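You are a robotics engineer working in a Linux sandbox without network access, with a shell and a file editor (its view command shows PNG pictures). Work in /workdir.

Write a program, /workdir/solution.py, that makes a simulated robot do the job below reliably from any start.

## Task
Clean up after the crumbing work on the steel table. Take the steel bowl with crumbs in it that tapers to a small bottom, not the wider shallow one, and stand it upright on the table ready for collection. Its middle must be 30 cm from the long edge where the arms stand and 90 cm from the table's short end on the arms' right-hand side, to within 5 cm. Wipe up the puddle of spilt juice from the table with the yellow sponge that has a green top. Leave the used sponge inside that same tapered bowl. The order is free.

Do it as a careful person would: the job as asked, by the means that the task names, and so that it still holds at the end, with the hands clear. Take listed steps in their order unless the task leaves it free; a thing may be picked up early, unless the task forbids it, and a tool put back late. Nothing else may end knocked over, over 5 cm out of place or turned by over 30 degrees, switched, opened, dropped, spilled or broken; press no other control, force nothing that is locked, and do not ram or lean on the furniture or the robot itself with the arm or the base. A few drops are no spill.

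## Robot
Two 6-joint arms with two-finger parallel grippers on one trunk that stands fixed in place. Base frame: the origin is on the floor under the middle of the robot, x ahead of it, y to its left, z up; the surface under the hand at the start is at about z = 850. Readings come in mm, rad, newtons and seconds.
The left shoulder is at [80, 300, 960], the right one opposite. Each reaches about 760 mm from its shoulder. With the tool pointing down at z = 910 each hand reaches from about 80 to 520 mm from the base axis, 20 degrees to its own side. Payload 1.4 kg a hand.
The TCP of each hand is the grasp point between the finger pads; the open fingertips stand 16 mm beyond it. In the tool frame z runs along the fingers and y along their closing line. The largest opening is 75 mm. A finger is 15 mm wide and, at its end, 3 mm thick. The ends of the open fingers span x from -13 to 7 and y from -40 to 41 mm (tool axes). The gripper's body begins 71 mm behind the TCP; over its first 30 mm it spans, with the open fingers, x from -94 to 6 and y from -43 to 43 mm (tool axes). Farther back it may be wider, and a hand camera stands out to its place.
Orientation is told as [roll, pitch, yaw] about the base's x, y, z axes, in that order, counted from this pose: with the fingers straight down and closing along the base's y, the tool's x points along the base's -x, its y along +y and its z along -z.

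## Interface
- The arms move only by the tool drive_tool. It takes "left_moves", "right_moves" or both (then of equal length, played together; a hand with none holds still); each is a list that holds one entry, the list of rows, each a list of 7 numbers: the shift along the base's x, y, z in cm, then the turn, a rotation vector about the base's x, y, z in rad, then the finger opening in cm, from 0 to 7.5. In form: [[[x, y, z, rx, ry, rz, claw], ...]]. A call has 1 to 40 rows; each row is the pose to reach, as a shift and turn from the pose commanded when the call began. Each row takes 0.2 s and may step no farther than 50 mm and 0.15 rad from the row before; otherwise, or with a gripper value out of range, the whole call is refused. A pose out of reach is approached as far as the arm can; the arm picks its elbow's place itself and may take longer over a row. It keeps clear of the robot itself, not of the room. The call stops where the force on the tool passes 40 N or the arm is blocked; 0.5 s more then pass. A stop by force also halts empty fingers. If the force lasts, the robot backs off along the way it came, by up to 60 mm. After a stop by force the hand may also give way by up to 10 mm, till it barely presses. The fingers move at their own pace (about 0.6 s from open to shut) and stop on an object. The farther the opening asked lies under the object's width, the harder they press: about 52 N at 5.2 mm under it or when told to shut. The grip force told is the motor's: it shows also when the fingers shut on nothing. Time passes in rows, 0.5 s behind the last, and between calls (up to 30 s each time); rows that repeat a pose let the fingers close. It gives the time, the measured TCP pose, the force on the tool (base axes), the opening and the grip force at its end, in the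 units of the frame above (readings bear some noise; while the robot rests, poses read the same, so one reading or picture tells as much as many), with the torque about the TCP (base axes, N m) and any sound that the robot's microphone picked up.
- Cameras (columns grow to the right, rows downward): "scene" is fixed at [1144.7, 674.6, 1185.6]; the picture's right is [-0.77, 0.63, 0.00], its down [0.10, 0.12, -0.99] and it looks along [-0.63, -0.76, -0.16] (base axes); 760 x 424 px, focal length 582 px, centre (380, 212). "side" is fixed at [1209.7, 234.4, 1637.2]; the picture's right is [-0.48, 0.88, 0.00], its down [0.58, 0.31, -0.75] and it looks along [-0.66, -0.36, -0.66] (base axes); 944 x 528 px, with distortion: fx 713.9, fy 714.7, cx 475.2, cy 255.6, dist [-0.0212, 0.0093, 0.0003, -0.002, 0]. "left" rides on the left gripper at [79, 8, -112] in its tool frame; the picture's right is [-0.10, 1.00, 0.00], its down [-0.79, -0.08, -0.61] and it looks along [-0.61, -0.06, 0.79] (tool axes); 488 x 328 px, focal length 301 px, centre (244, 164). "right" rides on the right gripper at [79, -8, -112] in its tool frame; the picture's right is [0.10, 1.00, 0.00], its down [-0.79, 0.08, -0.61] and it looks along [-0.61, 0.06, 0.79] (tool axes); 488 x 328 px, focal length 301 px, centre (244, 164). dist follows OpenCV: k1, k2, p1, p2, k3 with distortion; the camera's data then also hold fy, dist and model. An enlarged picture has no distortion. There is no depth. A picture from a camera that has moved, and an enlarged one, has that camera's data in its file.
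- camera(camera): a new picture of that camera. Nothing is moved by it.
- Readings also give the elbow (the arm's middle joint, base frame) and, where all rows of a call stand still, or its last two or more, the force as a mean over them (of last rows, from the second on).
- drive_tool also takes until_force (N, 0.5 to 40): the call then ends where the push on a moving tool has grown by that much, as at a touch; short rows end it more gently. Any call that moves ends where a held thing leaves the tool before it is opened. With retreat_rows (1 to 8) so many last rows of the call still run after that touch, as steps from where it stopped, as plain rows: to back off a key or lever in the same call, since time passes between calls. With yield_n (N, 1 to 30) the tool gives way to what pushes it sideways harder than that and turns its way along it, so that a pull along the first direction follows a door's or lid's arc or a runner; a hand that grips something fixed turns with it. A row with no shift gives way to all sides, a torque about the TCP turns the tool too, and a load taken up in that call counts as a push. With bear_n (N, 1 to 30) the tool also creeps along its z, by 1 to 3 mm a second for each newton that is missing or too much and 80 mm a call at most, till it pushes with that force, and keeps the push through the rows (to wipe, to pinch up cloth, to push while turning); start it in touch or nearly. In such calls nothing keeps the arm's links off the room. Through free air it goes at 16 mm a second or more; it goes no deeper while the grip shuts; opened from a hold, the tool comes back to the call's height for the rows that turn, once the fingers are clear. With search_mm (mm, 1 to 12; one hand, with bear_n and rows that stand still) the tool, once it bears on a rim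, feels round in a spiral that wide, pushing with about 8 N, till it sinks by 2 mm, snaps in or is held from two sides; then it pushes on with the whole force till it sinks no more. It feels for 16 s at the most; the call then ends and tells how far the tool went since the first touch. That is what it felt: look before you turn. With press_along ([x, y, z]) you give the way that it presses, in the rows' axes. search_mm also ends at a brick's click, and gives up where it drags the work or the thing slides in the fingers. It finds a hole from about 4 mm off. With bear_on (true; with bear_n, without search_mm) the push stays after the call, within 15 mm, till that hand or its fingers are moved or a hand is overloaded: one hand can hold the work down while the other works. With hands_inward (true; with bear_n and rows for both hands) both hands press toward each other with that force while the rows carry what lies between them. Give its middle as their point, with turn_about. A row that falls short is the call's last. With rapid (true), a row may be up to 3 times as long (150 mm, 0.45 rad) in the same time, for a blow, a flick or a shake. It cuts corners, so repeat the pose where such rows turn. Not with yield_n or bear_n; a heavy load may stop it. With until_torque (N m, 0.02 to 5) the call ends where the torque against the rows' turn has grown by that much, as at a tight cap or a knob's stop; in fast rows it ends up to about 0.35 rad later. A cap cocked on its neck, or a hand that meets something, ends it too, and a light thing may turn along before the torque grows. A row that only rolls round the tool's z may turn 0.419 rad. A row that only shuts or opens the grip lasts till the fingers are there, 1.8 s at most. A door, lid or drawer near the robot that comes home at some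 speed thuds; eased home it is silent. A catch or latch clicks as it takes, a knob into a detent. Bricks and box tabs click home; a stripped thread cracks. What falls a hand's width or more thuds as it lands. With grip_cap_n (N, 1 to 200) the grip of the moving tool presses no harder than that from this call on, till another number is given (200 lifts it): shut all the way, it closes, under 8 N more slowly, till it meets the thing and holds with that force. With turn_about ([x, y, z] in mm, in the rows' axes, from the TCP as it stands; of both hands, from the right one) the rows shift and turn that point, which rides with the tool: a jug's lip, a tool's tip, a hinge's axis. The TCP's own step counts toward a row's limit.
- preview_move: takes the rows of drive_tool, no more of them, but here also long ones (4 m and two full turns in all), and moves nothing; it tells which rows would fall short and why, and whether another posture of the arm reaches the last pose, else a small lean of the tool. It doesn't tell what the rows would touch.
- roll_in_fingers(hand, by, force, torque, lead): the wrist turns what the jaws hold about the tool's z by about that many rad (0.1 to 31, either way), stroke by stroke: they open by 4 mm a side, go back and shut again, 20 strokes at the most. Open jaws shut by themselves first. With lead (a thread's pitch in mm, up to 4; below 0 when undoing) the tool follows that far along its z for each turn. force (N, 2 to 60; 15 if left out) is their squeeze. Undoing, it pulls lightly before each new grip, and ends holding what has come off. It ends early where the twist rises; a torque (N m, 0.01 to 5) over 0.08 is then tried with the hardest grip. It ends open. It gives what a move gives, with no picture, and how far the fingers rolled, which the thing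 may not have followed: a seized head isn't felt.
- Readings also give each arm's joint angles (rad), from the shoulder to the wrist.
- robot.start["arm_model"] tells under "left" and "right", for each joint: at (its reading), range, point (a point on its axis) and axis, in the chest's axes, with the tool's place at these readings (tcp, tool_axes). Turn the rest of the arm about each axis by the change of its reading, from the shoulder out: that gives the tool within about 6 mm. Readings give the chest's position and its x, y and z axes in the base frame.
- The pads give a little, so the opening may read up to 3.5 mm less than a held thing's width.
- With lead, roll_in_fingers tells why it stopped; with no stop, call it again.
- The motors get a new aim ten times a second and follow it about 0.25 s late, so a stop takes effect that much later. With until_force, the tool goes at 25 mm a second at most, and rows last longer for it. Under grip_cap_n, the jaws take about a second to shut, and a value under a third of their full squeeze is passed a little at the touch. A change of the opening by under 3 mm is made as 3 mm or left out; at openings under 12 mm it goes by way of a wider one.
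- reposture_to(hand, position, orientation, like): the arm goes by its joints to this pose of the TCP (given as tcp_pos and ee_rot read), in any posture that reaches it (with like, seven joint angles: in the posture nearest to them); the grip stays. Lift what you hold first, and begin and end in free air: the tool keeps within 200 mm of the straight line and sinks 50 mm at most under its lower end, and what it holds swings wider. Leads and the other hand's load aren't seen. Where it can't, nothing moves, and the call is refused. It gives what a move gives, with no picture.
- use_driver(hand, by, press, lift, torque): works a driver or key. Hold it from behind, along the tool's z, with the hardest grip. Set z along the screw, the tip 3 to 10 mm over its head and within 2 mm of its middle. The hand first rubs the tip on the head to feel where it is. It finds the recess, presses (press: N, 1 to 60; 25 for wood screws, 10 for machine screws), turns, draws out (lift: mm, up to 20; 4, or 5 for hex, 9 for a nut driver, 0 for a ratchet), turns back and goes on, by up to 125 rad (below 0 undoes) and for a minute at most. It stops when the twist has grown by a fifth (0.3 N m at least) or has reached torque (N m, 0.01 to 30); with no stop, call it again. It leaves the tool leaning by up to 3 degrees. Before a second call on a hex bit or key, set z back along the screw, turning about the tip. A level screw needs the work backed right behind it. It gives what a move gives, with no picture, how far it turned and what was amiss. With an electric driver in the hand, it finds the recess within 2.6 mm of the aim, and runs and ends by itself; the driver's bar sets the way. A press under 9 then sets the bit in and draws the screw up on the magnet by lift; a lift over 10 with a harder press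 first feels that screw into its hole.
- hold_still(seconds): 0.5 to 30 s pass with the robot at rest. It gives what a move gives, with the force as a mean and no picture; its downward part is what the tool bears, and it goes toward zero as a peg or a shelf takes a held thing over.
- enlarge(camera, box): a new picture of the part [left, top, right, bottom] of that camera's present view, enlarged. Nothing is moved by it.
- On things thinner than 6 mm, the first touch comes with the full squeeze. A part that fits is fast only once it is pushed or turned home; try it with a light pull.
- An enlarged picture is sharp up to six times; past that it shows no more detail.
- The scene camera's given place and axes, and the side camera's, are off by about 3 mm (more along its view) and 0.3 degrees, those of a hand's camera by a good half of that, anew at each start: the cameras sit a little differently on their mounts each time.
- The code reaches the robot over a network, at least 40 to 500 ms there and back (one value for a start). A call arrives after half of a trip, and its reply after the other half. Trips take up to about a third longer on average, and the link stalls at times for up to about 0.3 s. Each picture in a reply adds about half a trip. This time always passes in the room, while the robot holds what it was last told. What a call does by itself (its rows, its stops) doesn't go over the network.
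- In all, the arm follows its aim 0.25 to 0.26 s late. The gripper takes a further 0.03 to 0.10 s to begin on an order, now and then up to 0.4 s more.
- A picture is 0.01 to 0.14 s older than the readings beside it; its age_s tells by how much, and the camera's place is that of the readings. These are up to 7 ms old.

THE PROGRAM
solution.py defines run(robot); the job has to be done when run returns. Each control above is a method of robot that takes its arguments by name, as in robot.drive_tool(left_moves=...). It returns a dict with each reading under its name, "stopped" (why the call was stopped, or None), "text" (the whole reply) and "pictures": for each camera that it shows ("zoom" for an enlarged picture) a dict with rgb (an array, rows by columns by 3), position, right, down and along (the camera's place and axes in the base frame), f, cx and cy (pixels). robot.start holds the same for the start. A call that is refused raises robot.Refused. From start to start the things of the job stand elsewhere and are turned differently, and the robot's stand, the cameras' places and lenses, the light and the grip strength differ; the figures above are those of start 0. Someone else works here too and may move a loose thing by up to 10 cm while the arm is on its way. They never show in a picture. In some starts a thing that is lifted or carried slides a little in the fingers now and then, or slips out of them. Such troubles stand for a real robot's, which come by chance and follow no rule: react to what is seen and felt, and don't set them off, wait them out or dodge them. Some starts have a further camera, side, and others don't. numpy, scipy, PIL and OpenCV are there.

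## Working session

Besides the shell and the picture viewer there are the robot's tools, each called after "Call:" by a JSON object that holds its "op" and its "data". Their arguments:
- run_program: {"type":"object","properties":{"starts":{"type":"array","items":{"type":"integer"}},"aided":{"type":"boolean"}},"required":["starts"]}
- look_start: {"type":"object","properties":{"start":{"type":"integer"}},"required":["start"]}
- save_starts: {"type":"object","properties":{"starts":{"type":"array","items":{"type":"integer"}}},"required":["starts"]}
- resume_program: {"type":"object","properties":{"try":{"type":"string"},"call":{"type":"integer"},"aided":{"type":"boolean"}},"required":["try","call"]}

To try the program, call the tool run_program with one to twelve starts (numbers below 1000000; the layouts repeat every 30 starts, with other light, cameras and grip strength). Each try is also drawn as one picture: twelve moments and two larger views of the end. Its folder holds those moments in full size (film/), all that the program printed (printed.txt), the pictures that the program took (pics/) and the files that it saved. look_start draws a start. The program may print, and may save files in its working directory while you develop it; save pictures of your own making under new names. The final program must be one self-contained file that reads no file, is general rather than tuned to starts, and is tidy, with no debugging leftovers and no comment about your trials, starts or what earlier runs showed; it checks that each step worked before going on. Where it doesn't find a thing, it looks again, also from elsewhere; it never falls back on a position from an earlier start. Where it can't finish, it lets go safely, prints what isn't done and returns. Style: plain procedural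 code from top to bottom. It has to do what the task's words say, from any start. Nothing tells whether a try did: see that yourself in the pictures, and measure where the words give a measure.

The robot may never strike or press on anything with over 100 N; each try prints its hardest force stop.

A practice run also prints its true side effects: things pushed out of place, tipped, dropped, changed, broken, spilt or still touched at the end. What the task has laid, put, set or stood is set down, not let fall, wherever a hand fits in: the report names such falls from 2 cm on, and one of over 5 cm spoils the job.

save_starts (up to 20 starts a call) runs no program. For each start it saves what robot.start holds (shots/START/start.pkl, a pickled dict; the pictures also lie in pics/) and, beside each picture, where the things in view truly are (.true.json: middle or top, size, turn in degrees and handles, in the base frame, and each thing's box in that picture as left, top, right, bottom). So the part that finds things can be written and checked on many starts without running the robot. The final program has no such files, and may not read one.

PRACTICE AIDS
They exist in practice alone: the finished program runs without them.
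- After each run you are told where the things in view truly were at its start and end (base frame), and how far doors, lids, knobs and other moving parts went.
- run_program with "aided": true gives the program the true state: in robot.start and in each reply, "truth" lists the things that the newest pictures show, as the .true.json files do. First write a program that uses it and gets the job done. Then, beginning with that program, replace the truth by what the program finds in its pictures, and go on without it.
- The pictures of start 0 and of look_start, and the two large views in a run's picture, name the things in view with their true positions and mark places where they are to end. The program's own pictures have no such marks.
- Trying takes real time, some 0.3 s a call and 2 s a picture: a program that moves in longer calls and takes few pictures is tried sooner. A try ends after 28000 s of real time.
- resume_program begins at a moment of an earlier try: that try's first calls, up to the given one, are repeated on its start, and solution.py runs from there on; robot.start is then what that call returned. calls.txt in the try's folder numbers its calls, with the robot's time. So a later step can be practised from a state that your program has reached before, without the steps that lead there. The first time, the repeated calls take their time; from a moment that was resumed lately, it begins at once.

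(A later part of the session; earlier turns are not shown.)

```bash
cd /workdir; for s in 187 139; do echo == $s; grep -E '^CARRY|   P |   !' runs/038_start$s/trace.txt | sed 's/  */ /g' | cut -c1-135 | grep -E -B2 -A1 'ease|!|CARRY' | grep -v -E '^--| claw .* w(49|50)\..*tilt0 .*-1[12]\.\]| move '; done
```

```text
== 187
CARRY 0 cap 200
 P 84 claw r tcp[ 527.3 -303.1 910. ] lean50 w10.7 g59.9 F[-2.9 -0.6 0.9] | bowl z883 tilt3 sp[ 3. -8. -12.]
 P 88 bear r tcp[ 521.3 -303.6 921.3] lean48 w10.7 g60.1 F[ 1.7 0. -5.6] | bowl z888 tilt1 sp[ 2. -7. -12.]
 P 89 bear r tcp[ 518.2 -213.9 955. ] lean56 w7.5 g59.9 F[-0.2 -0.7 -3.7] | bowl z893 tilt13 sp[ 6. -5. -12.]
 P 90 ease r tcp[ 518.7 -213.6 956. ] lean56 w7.8 g8.9 F[ 0.5 -1.4 -1. ] | bowl z893 tilt13 sp[ 7. -6. -12.]
 P 91 ease r tcp[ 498.9 -218.9 927.1] lean52 w10.4 g8.5 F[0.7 1.1 2.2] | bowl z884 tilt3 sp[ 7. -3. -12.]
CARRY 1 cap 200
 P 98 claw r tcp[ 508.4 -217.5 908.4] lean50 w10.9 g59.8 F[-1.5 -0.7 -0.5] | bowl z884 tilt4 sp[ 9. 0. -11.]
 P 101 bear r tcp[ 499.6 -218.9 913.3] lean47 w10.9 g59.8 F[-3.4 1.3 -2.7] | bowl z883 tilt1 sp[ 8. 0. -12.]
 P 102 bear r tcp[ 522.3 -215.2 951.3] lean55 w7.8 g59.5 F[ 5. 0.4 -2.3] | bowl z891 tilt11 sp[ -5. 3. -11.]
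 P 103 ease r tcp[ 522.4 -215.2 951.6] lean56 w8.2 g8.5 F[ 2.7 0.4 -3.3] | bowl z891 tilt11 sp[ -5. 3. -11.]
 P 104 ease r tcp[ 499.8 -219.8 925.1] lean52 w10.5 g8.1 F[ 2.7 0.8 -2.3] | bowl z883 tilt2 sp[ 0. 5. -12.]
CARRY 2 cap 30
 P 111 claw r tcp[ 509.9 -215.8 906.3] lean50 w11.1 g28.2 F[-2. -0.5 1. ] | bowl z885 tilt5 sp[ 0. 5. -12.]
CARRY 3 cap 30
 P 124 claw r tcp[473.4 -38.9 908.3] lean51 w11.2 g26.4 F[-0.8 -1.4 0.8] | bowl z885 tilt4 sp[ 3. 4. -12.]
CARRY 4 cap 200
 P 138 claw r tcp[ 500.1 -311.4 909.8] lean50 w10.9 g60.1 F[-3.4 -0.3 0.9] | bowl z883 tilt3 sp[ 3. 2. -12.]
CARRY 5 cap 200
 P 152 claw r tcp[479.7 -39.1 905.3] lean50 w11.1 g59.3 F[-1.2 -0.8 0.2] | bowl z887 tilt6 sp[ 9. 1. -11.]
CARRY 6 cap 30
 P 167 claw r tcp[ 504.5 -317.8 907.7] lean51 w11.4 g26.2 F[-1.9 0.3 0.4] | bowl z885 tilt5 sp[ 8. -4. -11.]
CARRY 7 cap 30
 P 182 claw r tcp[482.3 -38.9 906.8] lean50 w11.6 g26.2 F[-2.6 -2. -0.6] | bowl z886 tilt5 sp[ 9. 0. -11.]
== 139
CARRY 0 cap 200
 P 79 claw r tcp[ 522. -361.2 912. ] lean51 w11.0 g53.8 F[-2.6 0.3 2.6] | bowl z887 tilt7 sp[ 6. -5. -11.]
CARRY 1 cap 200
 P 97 claw r tcp[488.5 -50. 912.3] lean51 w11.0 g53.9 F[-4. -1.7 0.6] | bowl z888 tilt7 sp[ 8. -4. -12.]
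CARRY 2 cap 30
 P 112 claw r tcp[ 495.2 -310.6 919.9] lean51 w11.5 g24.3 F[-1.9 -0.2 2. ] | bowl z883 tilt3 sp[ 5. -6. -12.]
 P 115 bear r tcp[ 495. -311. 936.2] lean51 w11.3 g31.2 F[-0.5 -0.3 -5.9] | bowl z896 tilt2 sp[ 5. -6. -11.]
 P 116 bear r tcp[ 498.3 -224.6 961.3] lean56 w8.8 g34.1 F[-1.6 -2.2 -1.9] | bowl z896 tilt16 sp[ 1. 7. -15.]
 P 117 ease r tcp[ 498.3 -224.5 961.5] lean56 w8.8 g34.2 F[-0.9 -1.8 -1.8] | bowl z896 tilt16 sp[ 1. 7. -15.]
 P 118 ease r tcp[ 488.3 -225.6 956.1] lean58 w8.8 g34.5 F[4.9 0.8 1.4] | bowl z895 tilt15 sp[ 2. 8. -15.]
CARRY 3 cap 30
 P 128 claw r tcp[ 496.4 -258.3 914.1] lean53 w10.6 g27.3 F[-1.5 1.3 1.4] | bowl z888 tilt7 sp[ 7. 8. -11.]
CARRY 4 cap 200
 P 144 claw r tcp[490.5 -38.4 912.4] lean52 w11.0 g54.3 F[ 0.1 -1.2 2.5] | bowl z888 tilt7 sp[ 9. 0. -12.]
CARRY 5 cap 200
 P 158 claw r tcp[ 494.8 -311.5 914.1] lean51 w11.0 g54.3 F[-3. -0.2 2.1] | bowl z886 tilt5 sp[ 4. -7. -12.]
 P 161 bear r tcp[ 494.4 -310.6 931.5] lean51 w11.0 g53.6 F[ 0.3 -0.5 -8.2] | bowl z899 tilt4 sp[ 4. -7. -12.]
 P 162 bear r tcp[ 496.7 -220.7 948.8] lean55 w9.1 g53.7 F[-1.4 -0.3 -4.2] | bowl z889 tilt8 sp[ 8. 6. -13.]
 P 163 ease r tcp[ 497.9 -220.7 950.8] lean55 w9.4 g7.0 F[ 2. -1. -3.8] | bowl z889 tilt8 sp[ 7. 6. -13.]
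 P 164 ease r tcp[ 479.5 -223.8 936.9] lean54 w10.7 g7.0 F[ 4.8 -0.8 -2.2] | bowl z885 tilt4 sp[ 9. 7. -13.]
CARRY 6 cap 30
 P 174 claw r tcp[ 494.8 -230.8 914.6] lean52 w11.6 g23.9 F[-1. -0.9 1.3] | bowl z887 tilt6 sp[ 10. 6. -11.]
CARRY 7 cap 30
 P 190 claw r tcp[487.5 -41.4 915.4] lean52 w10.7 g26.7 F[-2.1 -0.8 1.6] | bowl z888 tilt7 sp[ 8. 9. -11.]
 P 192 bear r tcp[481.3 -45.8 919.4] lean49 w10.7 g26.9 F[-2.7 -0.5 -4.3] | bowl z885 tilt4 sp[ 8. 9. -12.]
 P 193 bear r tcp[486.5 -41.8 930.6] lean52 w10.7 g26.9 F[-0.7 -1.8 -5.3] | bowl z899 tilt6 sp[ 8. 9. -11.]
 ! 194 drive_tool move<bear_along<carry_bowl stopped in row 6 (right hand): the held thing left the tool; the commanded pose is now the
 P 194 bear r tcp[ 501.9 -124.6 962.8] lean59 w8.0 g38.5 F[-0.5 -0.5 0.6] | bowl z892 tilt12 sp[ 9. 13. -11.]
 P 195 ease r tcp[ 501.8 -124.2 963.1] lean59 w7.9 g38.5 F[-0.1 0.2 -0.6] | bowl z892 tilt12 sp[ 9. 13. -11.]
 P 196 ease r tcp[ 492.4 -130.6 958.8] lean60 w8.0 g38.6 F[3.7 2.2 3.6] | bowl z892 tilt11 sp[ 10. 12. -11.]
 P 197 claw r tcp[ 474.9 -138.8 930.3] lean53 w49.7 g0.0 F[-0.7 1. 1.6] | bowl z880 tilt0 sp[ 8. 12. -10.]
```

```bash
cd /workdir; ls; wc -l src/*.py; cat src/a_motion.py
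```

```text
dev
pics
runs
shots
solution.py
src
start0
view
  164 src/a_motion.py
  179 src/b_vision.py
   68 src/c_table.py
  133 src/d_sponge.py
  212 src/e_look.py
  417 src/f_work.py
 1173 total
"""Wipe up the juice with the sponge, leave the sponge in the tapered bowl and stand that bowl in its place.

Lengths are in mm and angles in rad, in the robot's base frame. A pose is a position and the tool's axes as columns.
"""
import cv2
import numpy as np
from scipy import ndimage, optimize
from scipy.spatial.transform import Rotation

GOAL_FROM_EDGE, GOAL_FROM_END = 300.0, 900.0
TABLE_Z = 850.0
UP = np.array([0.0, 0.0, 1.0])
TOOL_DOWN = np.diag([-1.0, 1.0, -1.0])
ARM_BASE = {"left": np.array([60.0, 300.0]), "right": np.array([60.0, -300.0])}
SHOULDER_OUT, SHOULDER_Z = 20.0, 960.0
UPPER_ARM, FOREARM, WRIST_LINK, ELBOW_BEND = 264.0, 252.2, 73.7, 0.2402
WRIST_TO_TCP = np.array([44.5, 0.0, 166.5])
JOINT_LOW = np.array([-2.4, -1.0, 0.55, -1.48, -1.4, -2.0])
JOINT_HIGH = np.array([2.4, 1.9, 2.75, 1.5, 1.4, 2.0])
JOINT_LAG = np.array([0.0035, 0.0105, 0.007, 0.0075, 0.0065, 0.006])
OPEN = 75.0

arms = {}


# Moving the arms

def turn(vector):
    return Rotation.from_rotvec(vector).as_matrix()


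def turn_between(start, end):
    return Rotation.from_matrix(end @ start.T).as_rotvec()


def heading(yaw):
    return np.array([np.cos(yaw), np.sin(yaw), 0.0])


def bearing(hand, point):
    x, y = point[:2] - ARM_BASE[hand]
    return np.arctan2(y, x)


def stretch(hand, point):
    return np.linalg.norm(point[:2] - ARM_BASE[hand])


def tool_axes(yaw, lean, roll=0.0, side=0.0):
    """Axes of a tool whose fingers lean from straight down towards the heading yaw."""
    return Rotation.from_euler("ZYX", [yaw, -lean, side]).as_matrix() @ TOOL_DOWN @ turn([0, 0, roll])


def joints_of(hand, position, axes):
    """The six joint angles for a tool pose; an arm that is too short comes out stretched."""
    wrist = position - axes @ WRIST_TO_TCP
    yaw = bearing(hand, wrist)
    fingers = turn([0, 0, -yaw]) @ axes[:, 2]
    side, lean = np.arcsin(np.clip(fingers[1], -1, 1)), np.arctan2(fingers[0], -fingers[2])
    rest = tool_axes(yaw, lean, 0, side).T @ axes
    out = stretch(hand, wrist) - SHOULDER_OUT - WRIST_LINK * np.sin(lean)
    up = wrist[2] - SHOULDER_Z + WRIST_LINK * np.cos(lean)
    fold = np.arccos(np.clip((out**2 + up**2 - UPPER_ARM**2 - FOREARM**2) / (2 * UPPER_ARM * FOREARM), -1, 1))
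    shoulder = np.arctan2(out, up) - np.arctan2(FOREARM * np.sin(fold), UPPER_ARM + FOREARM * np.cos(fold))
    elbow = fold + ELBOW_BEND
    return np.array([yaw, shoulder, elbow, np.pi - shoulder - elbow - lean, side, np.arctan2(rest[1, 0], rest[0, 0])])


def pose_of(hand, joints):
    yaw, shoulder, elbow, pitch, side, roll = joints
    fore, lean = shoulder + elbow - ELBOW_BEND, np.pi - shoulder - elbow - pitch
    out = SHOULDER_OUT + UPPER_ARM * np.sin(shoulder) + FOREARM * np.sin(fore) + WRIST_LINK * np.sin(lean)
    up = SHOULDER_Z + UPPER_ARM * np.cos(shoulder) + FOREARM * np.cos(fore) - WRIST_LINK * np.cos(lean)
    axes = tool_axes(yaw, lean, roll, side)
    return np.append(ARM_BASE[hand], up) + out * heading(yaw) + axes @ WRIST_TO_TCP, axes


def reaches(hand, position, axes):
    joints = joints_of(hand, position, axes)
    return bool(np.all(joints > JOINT_LOW) and np.all(joints < JOINT_HIGH))


def note(reply):
    """Keep the readings of a reply."""
    for hand, arm in arms.items():
        if hand + "_tcp_pos" in reply:
            arm["position"] = np.array(reply[hand + "_tcp_pos"], float)
            arm["axes"] = Rotation.from_euler("xyz", reply[hand + "_ee_rot"]).as_matrix() @ TOOL_DOWN
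            arm["width"] = reply[hand + "_width"]
            arm["angles"] = list(reply[hand + "_joint angles"])
    return reply


def send(robot, hand, aims, **options):
    """Command the poses one row each; False if the robot ended the move early."""
    arm = arms[hand]
    poses = [arm["aim"]]
    for position, axes in aims:
        last_position, last_axes = poses[-1]
        swing = turn_between(last_axes, axes)
        steps = int(max(np.linalg.norm(position - last_position) / 48, np.linalg.norm(swing) / 0.145)) + 1
        poses += [(last_position + (position - last_position) * k / steps, turn(swing * k / steps) @ last_axes)
                  for k in range(1, steps + 1)]
    for first in range(1, len(poses), 40):
        origin, origin_axes = poses[first - 1]
        part = poses[first:first + 40]
        rows = [[*((p - origin) / 10).tolist(), *turn_between(origin_axes, a).tolist(), arm["claw"] / 10] for p, a in part]
        reply = note(robot.drive_tool(**{hand + "_moves": [rows]}, **options))
        arm["aim"] = part[-1]
        if reply["stopped"] or "out of reach" in reply["text"]:
            arm.update({"aim": (arm["position"], arm["axes"]), "aim known": False, "sag": 0.0})
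            return False
    return True


def move(robot, hand, *poses, pace=35.0, sag=0.0):
    """Take the tool through the poses on straight lines; False if the robot ended the move early.

    Each joint is aimed ahead by its friction lag, and by the sag that a load gives it.
    """
    arm = arms[hand]
    start = arm["position"]
    path = [joints_of(hand, start, arm["axes"])]
    for position, axes in poses:
        begin, end = path[-1], joints_of(hand, position, axes)
        steps = int(max(np.linalg.norm(position - start) / pace, np.abs(end - begin).max() / 0.11)) + 2
        for k in range(1, steps + 1):
            share = k / steps - 0.6 * np.sin(2 * np.pi * k / steps) / (2 * np.pi)
            joints = begin + share * (end - begin)
            on_line = (start + share * (position - start), pose_of(hand, joints)[1])
            path.append(joints_of(hand, *on_line) if reaches(hand, *on_line) else joints)
        start = position
    push, aims = np.zeros(6), []
    for k in range(1, len(path)):
        push = np.clip(push + (path[k] - path[k - 1]) / 0.003, -1, 1)
        ahead = push * JOINT_LAG + arm["sag"] + (sag - arm["sag"]) * k / (len(path) - 1)
        aims.append(pose_of(hand, path[k] + ahead))
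    arm["sag"] = sag
    return send(robot, hand, aims)


def set_claw(robot, hand, opening, **options):
    arms[hand]["claw"] = opening
    return send(robot, hand, [arms[hand]["aim"]] * 3, **options)


def find_aim(robot, hand):
    """Make the commanded pose known again by naming it outright; the hand is in free air."""
    arm = arms[hand]
    position, axes = pose_of(hand, np.clip(joints_of(hand, arm["position"], arm["axes"]), JOINT_LOW, JOINT_HIGH))
    try:
        note(robot.reposture_to(hand=hand, position=position.tolist(), like=arm["angles"],
                                orientation=Rotation.from_matrix(axes @ TOOL_DOWN).as_euler("xyz").tolist()))
        arm["aim"], arm["aim known"] = (position, axes), True
    except robot.Refused:
        pass


def wake(robot):
    for hand in ARM_BASE:
        arms[hand] = {"claw": OPEN, "aim known": False, "sag": 0.0, "offsets": np.zeros(6)}
    note(robot.start if "left_tcp_pos" in robot.start else robot.hold_still(seconds=0.5))
    for arm in arms.values():
        arm["aim"] = arm["home"] = (arm["position"], arm["axes"])
```

```bash
cd /workdir; cat src/d_sponge.py src/f_work.py
```

```text
# The sponge and the juice

SPONGE_SIZE = np.array([93.7, 64.0, 31.5])
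SPONGE_PAD, SPONGE_ROUNDING = 8.0, 9.0
SPONGE_RESTS = (0.0, np.pi / 2, np.pi)
JUICE_GRID = 2.0


def tints(view):
    """How much redder than green, and greener than blue, each pixel is than the bare steel."""
    if "tints" not in view:
        shade = np.log(cv2.GaussianBlur(view["rgb"].astype(np.float32), (0, 0), 1.0) + 12)
        tint = shade[..., :2] - shade[..., 1:]
        lit = view["free"] & (shade.mean(2) > np.percentile(shade.mean(2), 40))
        grey = lit & (tint[..., 1] < np.percentile(tint[lit][:, 1], 20) + 0.12)
        view["tints"] = np.moveaxis(tint - np.median(tint[grey], 0), 2, 0)
    return view["tints"]


def sponge_colours(view):
    """For green and for yellow: 1 where a pixel has that colour, -1 where not, 0 where the hand is in the way."""
    red, warm = tints(view)
    green = np.clip((-red - 0.11) / 0.05, -1, 1)
    yellow = np.clip(np.minimum(warm - 0.42, 1.5 * (warm - 1.6 * red - 0.1)) / 0.1, -1, 1)
    return green * view["free"], np.minimum(yellow, -green) * view["free"]


def sponge_parts(rest):
    """Corner points of the green pad and of the yellow body of a sponge that lies rolled by rest about its length."""
    angles = (np.arange(4)[:, None] + [0.02, 0.35, 0.65, 0.98]).ravel() * np.pi / 2
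    arc = np.stack([np.cos(angles), np.sin(angles)], 1)
    outline = np.sign(arc) * (SPONGE_SIZE[:2] / 2 - SPONGE_ROUNDING) + SPONGE_ROUNDING * arc
    top = SPONGE_SIZE[2] / 2
    parts = np.array([[(x, y, z) for x, y in outline for z in levels]
                      for levels in ((top - SPONGE_PAD, top), (-top, top - SPONGE_PAD))]) @ turn([rest, 0, 0]).T
    return parts + [0, 0, TABLE_Z - parts[..., 2].min()]


def sponge_scores(view, colours, origin, guesses, rest):
    """Pixels that agree less pixels that don't, for guesses of x, y, the view's error (as for a bowl) and yaw."""
    parts = sponge_parts(rest)
    spin = turn(guesses[:, 5:] * UP)
    points = parts.reshape(-1, 3) @ spin.transpose(0, 2, 1) + guesses[:, None, :3] * [1, 1, 0]
    pixels = np.round((project(view, points, guess_error(view, guesses)) - origin) * 8).astype(np.int32)
    pad_in_front = np.sum((eye(view) - points[:, 0]) * (spin @ turn([rest, 0, 0])[:, 2]), 1) > 0
    scores = []
    for outlines, in_front in zip(pixels.reshape(len(guesses), 2, -1, 2), pad_in_front):
        masks = np.zeros((2, *colours[0].shape), np.uint8)
        for part in (1, 0) if in_front else (0, 1):
            hull = cv2.convexHull(outlines[part])
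            cv2.fillConvexPoly(masks[part], hull, 1, shift=3)
            cv2.fillConvexPoly(masks[1 - part], hull, 0, shift=3)
        scores.append(sum(cv2.mean(colour, mask)[0] * cv2.countNonZero(mask) for colour, mask in zip(colours, masks)))
    return np.array(scores)


def find_sponge(view, low, high, rests=SPONGE_RESTS):
    """The sponge as it lies on the table with its middle between the corners low and high, or None."""
    green, yellow = sponge_colours(view)
    coloured = cv2.morphologyEx(((green > 0) | (yellow > 0.9)).astype(np.uint8), cv2.MORPH_OPEN, np.ones((3, 3), np.uint8))
    count, labels, boxes, middles = cv2.connectedComponentsWithStats(cv2.dilate(coloured, np.ones((3, 3), np.uint8)))
    spots = unproject(view, middles, TABLE_Z + 22)
    areas = boxes[:, 4] * np.sum(np.square(spots - eye(view)), 1) / view["f"] ** 2
    greens = areas * ndimage.mean(green > 0, labels, np.arange(count))
    greens[np.any(spots[:, :2] < low, 1) | np.any(spots[:, :2] > high, 1) | (areas < 700) | (areas > 60000)] = 0
    blob = 1 + np.argmax(np.append(greens[1:], 0))
    if blob == count or greens[blob] < 100:
        return None
    left, top, width, height, _ = boxes[blob]
    pad = int(25 * view["f"] / np.linalg.norm(spots[blob] - eye(view)))
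    origin = np.maximum([left - pad, top - pad], 0)
    window = np.s_[origin[1]:top + height + pad, origin[0]:left + width + pad]
    colours = [np.ascontiguousarray(green[window]), 0.5 * yellow[window]]
    full = sum(np.maximum(colour, 0)[labels[window] == blob].sum() for colour in colours)
    slack, doubt = view["slack"][2:5], 0.002 if view["hand"] else 0.03

    def score(guesses, rest):
        return sponge_scores(view, colours, origin, guesses, rest) / full - doubt * np.square(guesses[:, 2:5] / slack).sum(1)

    def refine(guess, rest, spread, rounds):
        guess, _ = climb(lambda tries: score(tries, rest), guess, spread, rounds, 140)
        return score(guess[None], rest)[0], rest, guess

    fits = []
    for _ in range(4):
        rough = []
        for rest in rests:
            guesses = chance.normal(np.r_[spots[blob, :2], 0, 0, 0, 0], np.r_[10, 10, slack / 2, 9], (500, 6))
            rough.append(refine(guesses[np.argmax(score(guesses, rest))], rest, np.r_[6, 6, slack, 0.2], 6))
        _, rest, guess = max(rough, key=lambda fit: fit[0])
        fits.append(refine(guess, rest, np.r_[3, 3, slack / 2, 0.05], 16))
        if fits[-1][0] > 0.9:
            break
    match, rest, guess = max(fits, key=lambda fit: fit[0])
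    if match < 0.45:
        return None
    _, width, height = np.abs(turn([rest, 0, 0]) @ SPONGE_SIZE)
    return {"middle": np.append(guess[:2], TABLE_Z), "yaw": guess[5], "rest": rest, "width": width, "height": height,
            "error": guess_error(view, guess), "match": match}


def sponge_in_bowl(view, bowl):
    """Whether the sponge shows within the bowl's rim without standing out over it."""
    view["error"] = bowl["error"]
    green, yellow = sponge_colours(view)
    coloured = ndimage.binary_opening((green > 0.5) | (yellow > 0.9), iterations=2)
    rim = silhouette(view, circles(TAPERED)[0] + bowl["middle"] * [1, 1, 0])
    labels, _ = ndimage.label(coloured)
    sponge = np.isin(labels, labels[rim & coloured & (green > 0.5)])
    return (sponge & rim).sum() > max(0.015 * rim.sum(), 3 * (sponge & ~rim).sum())


def bowl_body(middle, shape=TAPERED):
    radius, height = shape[0]
    return circles([(radius + 10, height + 5), (radius - 25, -5)], 24).reshape(-1, 3) + middle * [1, 1, 0]


def find_juice(view, low, high, bowls, least):
    """The patches of juice of at least that area between the corners low and high, each as a grid of table points."""
    red, warm = tints(view)
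    green, yellow = sponge_colours(view)
    bare = view["free"] & ~ndimage.binary_dilation((green > 0.9) | (yellow > 0.9), iterations=3)
    for body in bowls:
        if np.all((body - eye(view)) @ view["along"] > 0):
            bare &= ~silhouette(view, body, 3)
    wet = bare & (red > 0.08) & (warm > 0.4 * red) & (warm < 1.8 * red) & (view["rgb"].max(2) > 50)
    grid = np.stack(np.meshgrid(*(np.arange(a, b, JUICE_GRID) for a, b in zip(low, high)), [TABLE_Z]), -1)[:, :, 0]
    wet = sample(ndimage.binary_opening(wet, np.ones((2, 2))), project(view, grid)) > 0.5
    labels, _ = ndimage.label(ndimage.binary_dilation(wet, iterations=3))
    areas = np.bincount(labels[wet]) * JUICE_GRID**2
    return [grid[wet & (labels == label)] for label in np.flatnonzero(areas >= least)]


# Carrying the bowl

BOWL_LEANS = np.radians([48, 54, 60])
BOWL_GRIP_RADIUS, BOWL_GRIP_HEIGHT = 87.0, 51.0
BOWL_CLAW, BOWL_LIFT = 50.0, 18.0
BOWL_SQUEEZE, BOWL_EASE = 200.0, 4.0


def as_read(position, axes, error):
    """The pose to command so that a hand with that error truly takes the given one."""
    return position - error[:3], turn(-error[3:]) @ axes


def bowl_grip(hand, middle, lean):
    """The pose with one finger inside the bowl's near wall and one outside it."""
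    yaw = bearing(hand, middle)
    axes = tool_axes(yaw, lean, np.pi / 2 if hand == "right" else -np.pi / 2)
    return middle - BOWL_GRIP_RADIUS * heading(yaw) + BOWL_GRIP_HEIGHT * UP + 10 * axes[:, 0], axes


def holds_bowl_at(hand, middle, lean, margin):
    position, axes = bowl_grip(hand, middle, lean)
    return all(reaches(hand, position + shift, axes) for shift in (0, 30 * UP + margin * heading(bearing(hand, middle))))


def bowl_lean(hand, middle):
    """The least lean at which the hand reaches the bowl, or None."""
    return next((lean for lean in BOWL_LEANS if holds_bowl_at(hand, middle, lean, 0)), None)


def backed_off(position, axes, rise):
    """The pose drawn back along the fingers till it lies that much higher."""
    return position + rise * axes[:, 2] / axes[2, 2], axes


def face_bowl(robot, hand):
    """Bring the open hand up to the bowl and look at it afresh. Gives the hand camera's fit of it, or None."""
    use(robot, hand)
    arms[hand]["claw"] = BOWL_CLAW
    just_located = False
    for _ in range(4):
        expected = known["bowl"]
        lean = bowl_lean(hand, expected)
        if lean is None:
            break
        travel(robot, hand, *backed_off(*bowl_grip(hand, expected, lean), 57), height=965)
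        view = look(robot, hand)
        watched = watch_bowl(robot)
        if watched is not None and apart(watched, expected) > 25:
            known["bowl"] = watched
            continue
        bowl = fit_rim(view, expected if watched is None else watched, 40 if watched is None else 25)
        if bowl["match"] > (0.27 if just_located else 0.36):
            known["bowl"] = bowl["middle"] if watched is None else (bowl["middle"] + watched) / 2
            known["stowed"] = sponge_in_bowl(view, bowl)
            if known["stowed"] and "sponge" in known:
                known["sponge"]["middle"] = known["bowl"]
            return dict(bowl, lean=lean, watched=watched)
        just_located = locate_bowl(robot)
        if not just_located:
            break
    return None


def bowl_shift(robot, bowl):
    """How far a fixed camera sees the bowl moved since a hand faced it; zero if it has stayed."""
    watched = watch_bowl(robot)
    if watched is None or bowl["watched"] is None or apart(watched, bowl["watched"]) < 15:
        return np.zeros(3)
    known["bowl"] = watched
    return watched - bowl["watched"]


def bear_along(robot, hand, poses):
    """Lift a load and carry it through the poses, learning how far it makes the joints sag; False if that failed.

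    An arm too far stretched to lift the load on the spot lifts it on the way.
    """
    arm = arms[hand]
    sag, width = 0.0, arm["width"]
    for number, (position, axes) in enumerate(poses):
        for _ in range(4):
            moved = move(robot, hand, (position, axes), pace=22, sag=sag)
            if abs(arm["width"] - width) > 1.5 or (number > 0 and not moved):
                return False
            if not moved:
                break
            short = joints_of(hand, position, axes) - joints_of(hand, arm["position"], arm["axes"])
            sag = np.clip(sag + short * [0, 0.9, 0.9, 0.9, 0.9, 0.9], -0.1, 0.1)
            if arm["position"][2] > position[2] - 6:
                break
    return True


def ease_down(robot, hand, position, axes):
    """Lower a bowl that has slid in the fingers, holding it so lightly that it rights itself on the table."""
    arm = arms[hand]
    set_claw(robot, hand, 0.0, grip_cap_n=BOWL_EASE)
    if arm["width"] > 1:
        arm["sag"] = joints_of(hand, *arm["aim"]) - joints_of(hand, arm["position"], arm["axes"])
        move(robot, hand, backed_off(position, axes, 10), pace=4)


def carry_bowl(robot, hand, bowl, target):
    """Take the bowl that the hand faces by its wall, carry it just over the table and set it down at the target."""
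    arm = arms[hand]
    start = bowl["middle"]
    position, axes = as_read(*bowl_grip(hand, start, bowl["lean"]), bowl["error"])
    if move(robot, hand, backed_off(position, axes, 33), (position, axes), pace=12):
        set_claw(robot, hand, 0.0, grip_cap_n=BOWL_SQUEEZE)
    if arm["claw"] == 0 and 5 < arm["width"] < 22:
        way = []
        for middle in np.linspace(start, start + target - known["bowl"], int(apart(target, start) / 130) + 2):
            swing = turn([0, 0, bearing(hand, middle) - bearing(hand, start)])
            way.append((middle + swing @ (position - start), swing @ axes))
        if bear_along(robot, hand, [(position + BOWL_LIFT * UP, axes) for position, axes in way]):
            move(robot, hand, way[-1], pace=4)
        else:
            ease_down(robot, hand, *min(way, key=lambda pose: apart(pose[0], arm["position"])))
        known["bowl"] = np.append(arm["position"][:2], TABLE_Z) + BOWL_GRIP_RADIUS * heading(bearing(hand, arm["position"]))
    set_claw(robot, hand, BOWL_CLAW, grip_cap_n=200)
    move(robot, hand, backed_off(arm["position"], arm["axes"], 57), pace=15)


def bring_bowl(robot, hand, target, within):
    """Get the bowl to the target, changing hands if need be. Gives the last fit of it there, or None."""
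    for _ in range(8):
        way = np.linspace(known["bowl"], target, 41)
        stops = {each: [way[0], *(stop for stop in way if holds_bowl_at(each, stop, BOWL_LEANS[0], 20))][-1]
                 for each in arms if bowl_lean(each, known["bowl"]) is not None}
        if not stops:
            break
        if apart(known["bowl"], target) > within or hand not in stops:
            hand = min(stops, key=lambda each: apart(stops[each], target) + 0.05 * stretch(each, known["bowl"]))
        bowl = face_bowl(robot, hand)
        if bowl and apart(known["bowl"], target) < within:
            return bowl
        if bowl and apart(known["bowl"], stops[hand]) > 10:
            carry_bowl(robot, hand, bowl, stops[hand])
    return None


# Handling the sponge

WIPE_LEAN = np.radians(35)
SPONGE_SQUEEZE, WIPE_PRESS, WIPE_PASSES = 12.0, 10.0, 3


def sponge_grip(sponge, middle, yaw, lean):
    """The pose with the fingers on the long sides of the sponge, were it to lie there with that heading."""
    return middle + (15 + 0.3 * sponge["height"]) * UP - 8 * heading(yaw), tool_axes(yaw, lean)


def holds_sponge_at(hand, sponge, middle, yaw, lean, margin):
    position, axes = sponge_grip(sponge, middle, yaw, lean)
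    out = margin * heading(bearing(hand, middle))
    return all(reaches(hand, position + shift, axes) for shift in (out + 40 * UP, -out, 75 * UP - 40 * heading(yaw)))


def sponge_yaw(hand, sponge, lean, margin):
    """A heading along the sponge at which the hand reaches it with that lean and stays off the bowl, or None."""
    middle = sponge["middle"]
    for yaw in sorted(sponge["yaw"] + np.array([0, np.pi]), key=lambda yaw: -np.cos(yaw - bearing(hand, middle))):
        clear = apart(middle, known["bowl"]) < 60 or apart(middle - 130 * heading(yaw), known["bowl"]) > 125
        if clear and holds_sponge_at(hand, sponge, middle, yaw, lean, margin):
            return yaw
    return None


def let_go(robot, hand):
    set_claw(robot, hand, OPEN, grip_cap_n=200)
    move(robot, hand, raised(hand, arms[hand]["position"], arms[hand]["axes"], TABLE_Z + 105), pace=15)


def sponge_between_fingers(robot, hand):
    """Whether the sponge still lies where the open hand was steered to."""
    sponge = known["sponge"]
    seen = find_sponge(look(robot, hand), sponge["middle"][:2] - 130, sponge["middle"][:2] + 130, [sponge["rest"]])
    return bool(seen) and apart(seen["middle"], sponge["middle"]) < 25


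def take_sponge(robot, hand, yaw, lean):
    """Steer the fingers round the sponge by the hand camera and grip it; False if that failed."""
    use(robot, hand)
    arm, sponge = arms[hand], known["sponge"]
    arm["claw"] = OPEN
    position, axes = sponge_grip(sponge, sponge["middle"], yaw, lean)
    rise = 75
    travel(robot, hand, position + (rise + 0.7 * (sponge["height"] - SPONGE_SIZE[2])) * UP - 40 * heading(yaw), axes)
    for _ in range(9):
        sponge = find_sponge(look(robot, hand), sponge["middle"][:2] - 130, sponge["middle"][:2] + 130)
        if not sponge:
            return False
        yaw += (sponge["yaw"] - yaw + np.pi / 2) % np.pi - np.pi / 2
        known["sponge"] = sponge = dict(sponge, yaw=yaw)
        if not holds_sponge_at(hand, sponge, sponge["middle"], yaw, lean, -5):
            return False
        position, axes = as_read(*sponge_grip(sponge, sponge["middle"], yaw, lean), sponge["error"])
        along, across, _ = (position - arm["position"]) @ turn([0, 0, yaw])
        if rise == 32 and abs(across) < 2 and abs(along) < 8:
            break
        rise = 32 if rise < 75 and np.hypot(along, across) < 12 else 45
        move(robot, hand, (position + (rise + 0.7 * (sponge["height"] - SPONGE_SIZE[2])) * UP, axes), pace=12)
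    else:
        return False
    if move(robot, hand, (position, axes), pace=6) and (known["stowed"] or sponge_between_fingers(robot, hand)):
        set_claw(robot, hand, 0.0, grip_cap_n=SPONGE_SQUEEZE)
        if 0.4 * sponge["width"] < arm["width"] < sponge["width"] + 4:
            sponge["grip"] = (arm["position"] - sponge["middle"], arm["axes"], yaw)
            known["stowed"] = False
            return True
    let_go(robot, hand)
    return False


def sponge_pose(middle, yaw):
    """The pose that puts the held sponge on the table with that middle and heading."""
    offset, axes, taken_at = known["sponge"]["grip"]
    swing = turn([0, 0, yaw - taken_at])
    return middle + swing @ offset, swing @ axes


def sponge_held(hand):
    return arms[hand]["width"] > 0.3 * known["sponge"]["width"]


def move_sponge(robot, hand, *poses, pace):
    """Move the hand that holds the sponge, and keep track of the sponge; False if it is lost or the move was stopped."""
    moved = sponge_held(hand) and move(robot, hand, *poses, pace=pace)
    known["sponge"]["middle"] = np.append(arms[hand]["position"][:2], TABLE_Z)
    return moved and sponge_held(hand)


def hold_sponge_over(robot, hand, middle, yaw):
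    """Lift the held sponge, over the rim if the bowl is near its way, and bring it above that place."""
    arm = arms[hand]
    near_bowl = apart(np.linspace(known["sponge"]["middle"], middle, 20), known["bowl"]).min() < RIM_RADIUS + 70
    position, axes = sponge_pose(middle, yaw)
    height = position[2] + (RIM_HEIGHT + 24 if near_bowl else 18)
    known["sponge"]["yaw"] = yaw
    return move_sponge(robot, hand, raised(hand, arm["position"], arm["axes"], height),
                       raised(hand, position, axes, height), pace=25)


def set_sponge_at(robot, hand, middle, yaw):
    """Set the held sponge down at that place; if it doesn't get there, set it back and give False."""
    origin = known["sponge"]["middle"], known["sponge"]["yaw"]
    if hold_sponge_over(robot, hand, middle, yaw):
        return move_sponge(robot, hand, sponge_pose(middle, yaw), pace=8)
    if hold_sponge_over(robot, hand, *origin):
        move_sponge(robot, hand, sponge_pose(*origin), pace=8)
    return False


def hand_over(robot, hand):
    """Have either hand lay the sponge so that this one can take it for wiping."""
    sponge = known["sponge"]
    shifts = [np.array([x, y, 0]) for x in range(-240, 241, 30) for y in range(-240, 241, 30)]
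    spots = [spot for spot in sponge["middle"] + sorted(shifts, key=np.linalg.norm) if spot[0] > known["edge"] + 65
             and apart(spot, known["bowl"]) > 220 and np.all(apart(spot, known["juice"]) > 65)]
    for lean in np.radians([35, 20, 5, 50, -10]):
        for helper in arms:
            yaw = sponge_yaw(helper, sponge, lean, 15)
            for spot in spots if yaw is not None else []:
                for turned in bearing(hand, spot) + np.radians([0, 20, -20, 180, 200, 160, 220, 140]):
                    if (holds_sponge_at(helper, sponge, spot, turned, lean, 20)
                            and sponge_yaw(hand, dict(sponge, middle=spot, yaw=turned), WIPE_LEAN, 40) is not None):
                        if take_sponge(robot, helper, yaw, lean):
                            set_sponge_at(robot, helper, spot, turned)
                            let_go(robot, helper)
                        return


def wipe(robot, hand):
    """Rub the held sponge over the juice in overlapping lanes; False if that was cut short."""
    yaw = bearing(hand, known["juice"].mean(0))
    frame = turn([0, 0, yaw])
    low, high = (known["juice"] @ frame).min(0), (known["juice"] @ frame).max(0)
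    width = known["sponge"]["width"]
    inset = np.minimum([5, width / 2 - 22, 0], (high - low) / 2 - [20, 8, 0])
    low, high = low + inset, high - inset
    lanes = np.linspace(low[1], high[1], int((high[1] - low[1]) / (0.45 * width)) + 2)
    ends = [low[0], high[0]]
    stops = [frame @ [along, lane, TABLE_Z] for k, lane in enumerate(lanes) for along in ends[::-1 if k % 2 else 1]]
    if not set_sponge_at(robot, hand, stops[0], yaw):
        return False
    for _ in range(WIPE_PASSES):
        if not move_sponge(robot, hand, *[sponge_pose(stop - WIPE_PRESS * UP, yaw) for stop in stops], pace=14):
            return False
        stops.reverse()
    return True


# The job

def room_at(hand, spots):
    """By how much a bowl at these spots would be farther off than it has to be for wiping and for taking the sponge."""
    keep_off = [(known["shallow"][None], 225)] if "shallow" in known else []
    if apart(known["sponge"]["middle"], known["bowl"]) > 60:
        keep_off.append((known["sponge"]["middle"][None], 200))
    if len(known["puddle"]):
        points = known["puddle"][::9]
        behind = -heading(bearing(hand, points.mean(0)))
        keep_off += [(points + distance * behind, 165) for distance in (0, 60, 120, 180)]
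    room = [apart(spots[:, None], points).min(1) - distance for points, distance in keep_off]
    return np.min([np.full(len(spots), 45), *room], 0)


def choose_spot(hand):
    """Where the bowl is to wait: near where it stands, out of the way, and where the hand can put the sponge in it."""
    spots = np.array([(x, y, TABLE_Z) for x in np.arange(known["edge"] + 140, 750, 10) for y in range(-550, 551, 10)])
    spots = np.vstack([known["bowl"], spots])
    merit = room_at(hand, spots) - 0.08 * apart(spots, known["bowl"])
    merit[0] += 40
    for spot in spots[np.argsort(-merit)]:
        margin = 10 if apart(spot, known["bowl"]) == 0 else 30
        if (holds_bowl_at(hand, spot, BOWL_LEANS[0], 20)
                and holds_sponge_at(hand, known["sponge"], spot + 45 * UP, bearing(hand, spot), WIPE_LEAN, margin)):
            return spot
    return known["bowl"]


def stow_sponge(robot, hand, bowl):
    """Lay the held sponge on the bottom of the bowl, following the bowl if it is moved; else lay it back."""
    origin = known["sponge"]["middle"], known["sponge"]["yaw"]
    shift = bowl_shift(robot, bowl)
    for _ in range(3):
        middle = bowl["middle"] + shift
        yaw = bearing(hand, middle)
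        within_reach = holds_sponge_at(hand, known["sponge"], middle + 45 * UP, yaw, WIPE_LEAN, -10)
        if not within_reach or not hold_sponge_over(robot, hand, middle, yaw):
            break
        shift = bowl_shift(robot, bowl)
        if apart(bowl["middle"] + shift, middle) < 15:
            move_sponge(robot, hand, sponge_pose(middle, yaw), pace=8)
            return
    set_sponge_at(robot, hand, *origin)


def wipe_and_stow(robot, hand):
    """One go at the work with the sponge: make room, take it, wipe, lay it in the bowl and look at the outcome."""
    bowl = bring_bowl(robot, hand, choose_spot(hand), 25)
    if bowl and len(known["juice"]):
        known["juice"] = np.vstack([known["juice"], wet_points(robot, hand)])
        known["puddle"] = np.vstack([known["puddle"], known["juice"]])
    if not bowl or apart(choose_spot(hand), known["bowl"]) > 45:
        return
    yaw = sponge_yaw(hand, known["sponge"], WIPE_LEAN, 15)
    if yaw is None:
        hand_over(robot, hand)
        yaw = sponge_yaw(hand, known["sponge"], WIPE_LEAN, 15)
    if yaw is None or not take_sponge(robot, hand, yaw, WIPE_LEAN):
        return
    wiped = len(known["juice"]) > 0 and not bowl_shift(robot, bowl).any() and wipe(robot, hand)
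    if wiped or len(known["juice"]) == 0:
        stow_sponge(robot, hand, bowl)
    let_go(robot, hand)
    if wiped:
        known["juice"] = wet_points(robot, hand)
    face_bowl(robot, hand)


def stand_bowl(robot, hand):
    """Bring the bowl to its goal, take the hands away and see that it is still there."""
    bowl = bring_bowl(robot, hand, known["goal"], 15)
    for each in arms:
        park(robot, each)
    if bowl:
        bowl_shift(robot, bowl)
    known["placed"] = apart(known["bowl"], known["goal"]) < 25


def clean_up(robot):
    for hand in arms:
        park(robot, hand)
    measure_table(robot)
    if "goal" not in known:
        measure_table(robot)
    if "edge" not in known or not locate_bowl(robot):
        return
    locate_shallow_bowl(robot)
    locate_puddle(robot)
    if len(known["puddle"]) == 0 and "goal" in known:
        stand_bowl(robot, nearer_hand(known["bowl"]))
        locate_puddle(robot)
    hand = nearer_hand(known["puddle"].mean(0) if len(known["puddle"]) else known["bowl"])
    for tries_left in range(10, 0, -1):
        sponge_work = len(known["juice"]) > 0 or not known["stowed"]
        if sponge_work and tries_left > 2 and ("sponge" in known and known["stowed"] or locate_sponge(robot)):
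            known["placed"] = False
            wipe_and_stow(robot, hand)
        elif "goal" in known and not known["placed"]:
            stand_bowl(robot, hand)
        else:
            return


def run(robot):
    wake(robot)
    fixed_views.clear()
    fixed_views.update({name: make_view(picture) for name, picture in robot.start["pictures"].items() if name not in arms})
    known.clear()
    known.update(puddle=NO_POINTS, juice=NO_POINTS, stowed=False, placed=False)
    try:
        clean_up(robot)
    except robot.Refused as refusal:
        print("The robot refused a call:", refusal)
    for hand in arms:
        if arms[hand]["claw"] == 0:
            let_go(robot, hand)
        park(robot, hand)
    undone = [what for what, done in (("wiping up the puddle", len(known["puddle"]) > 0 and len(known["juice"]) == 0),
                                      ("leaving the sponge in the bowl", known["stowed"]),
                                      ("standing the bowl in its place", known["placed"])) if not done]
    print("Not done: " + ", ".join(undone) if undone else "The job is done.")
```

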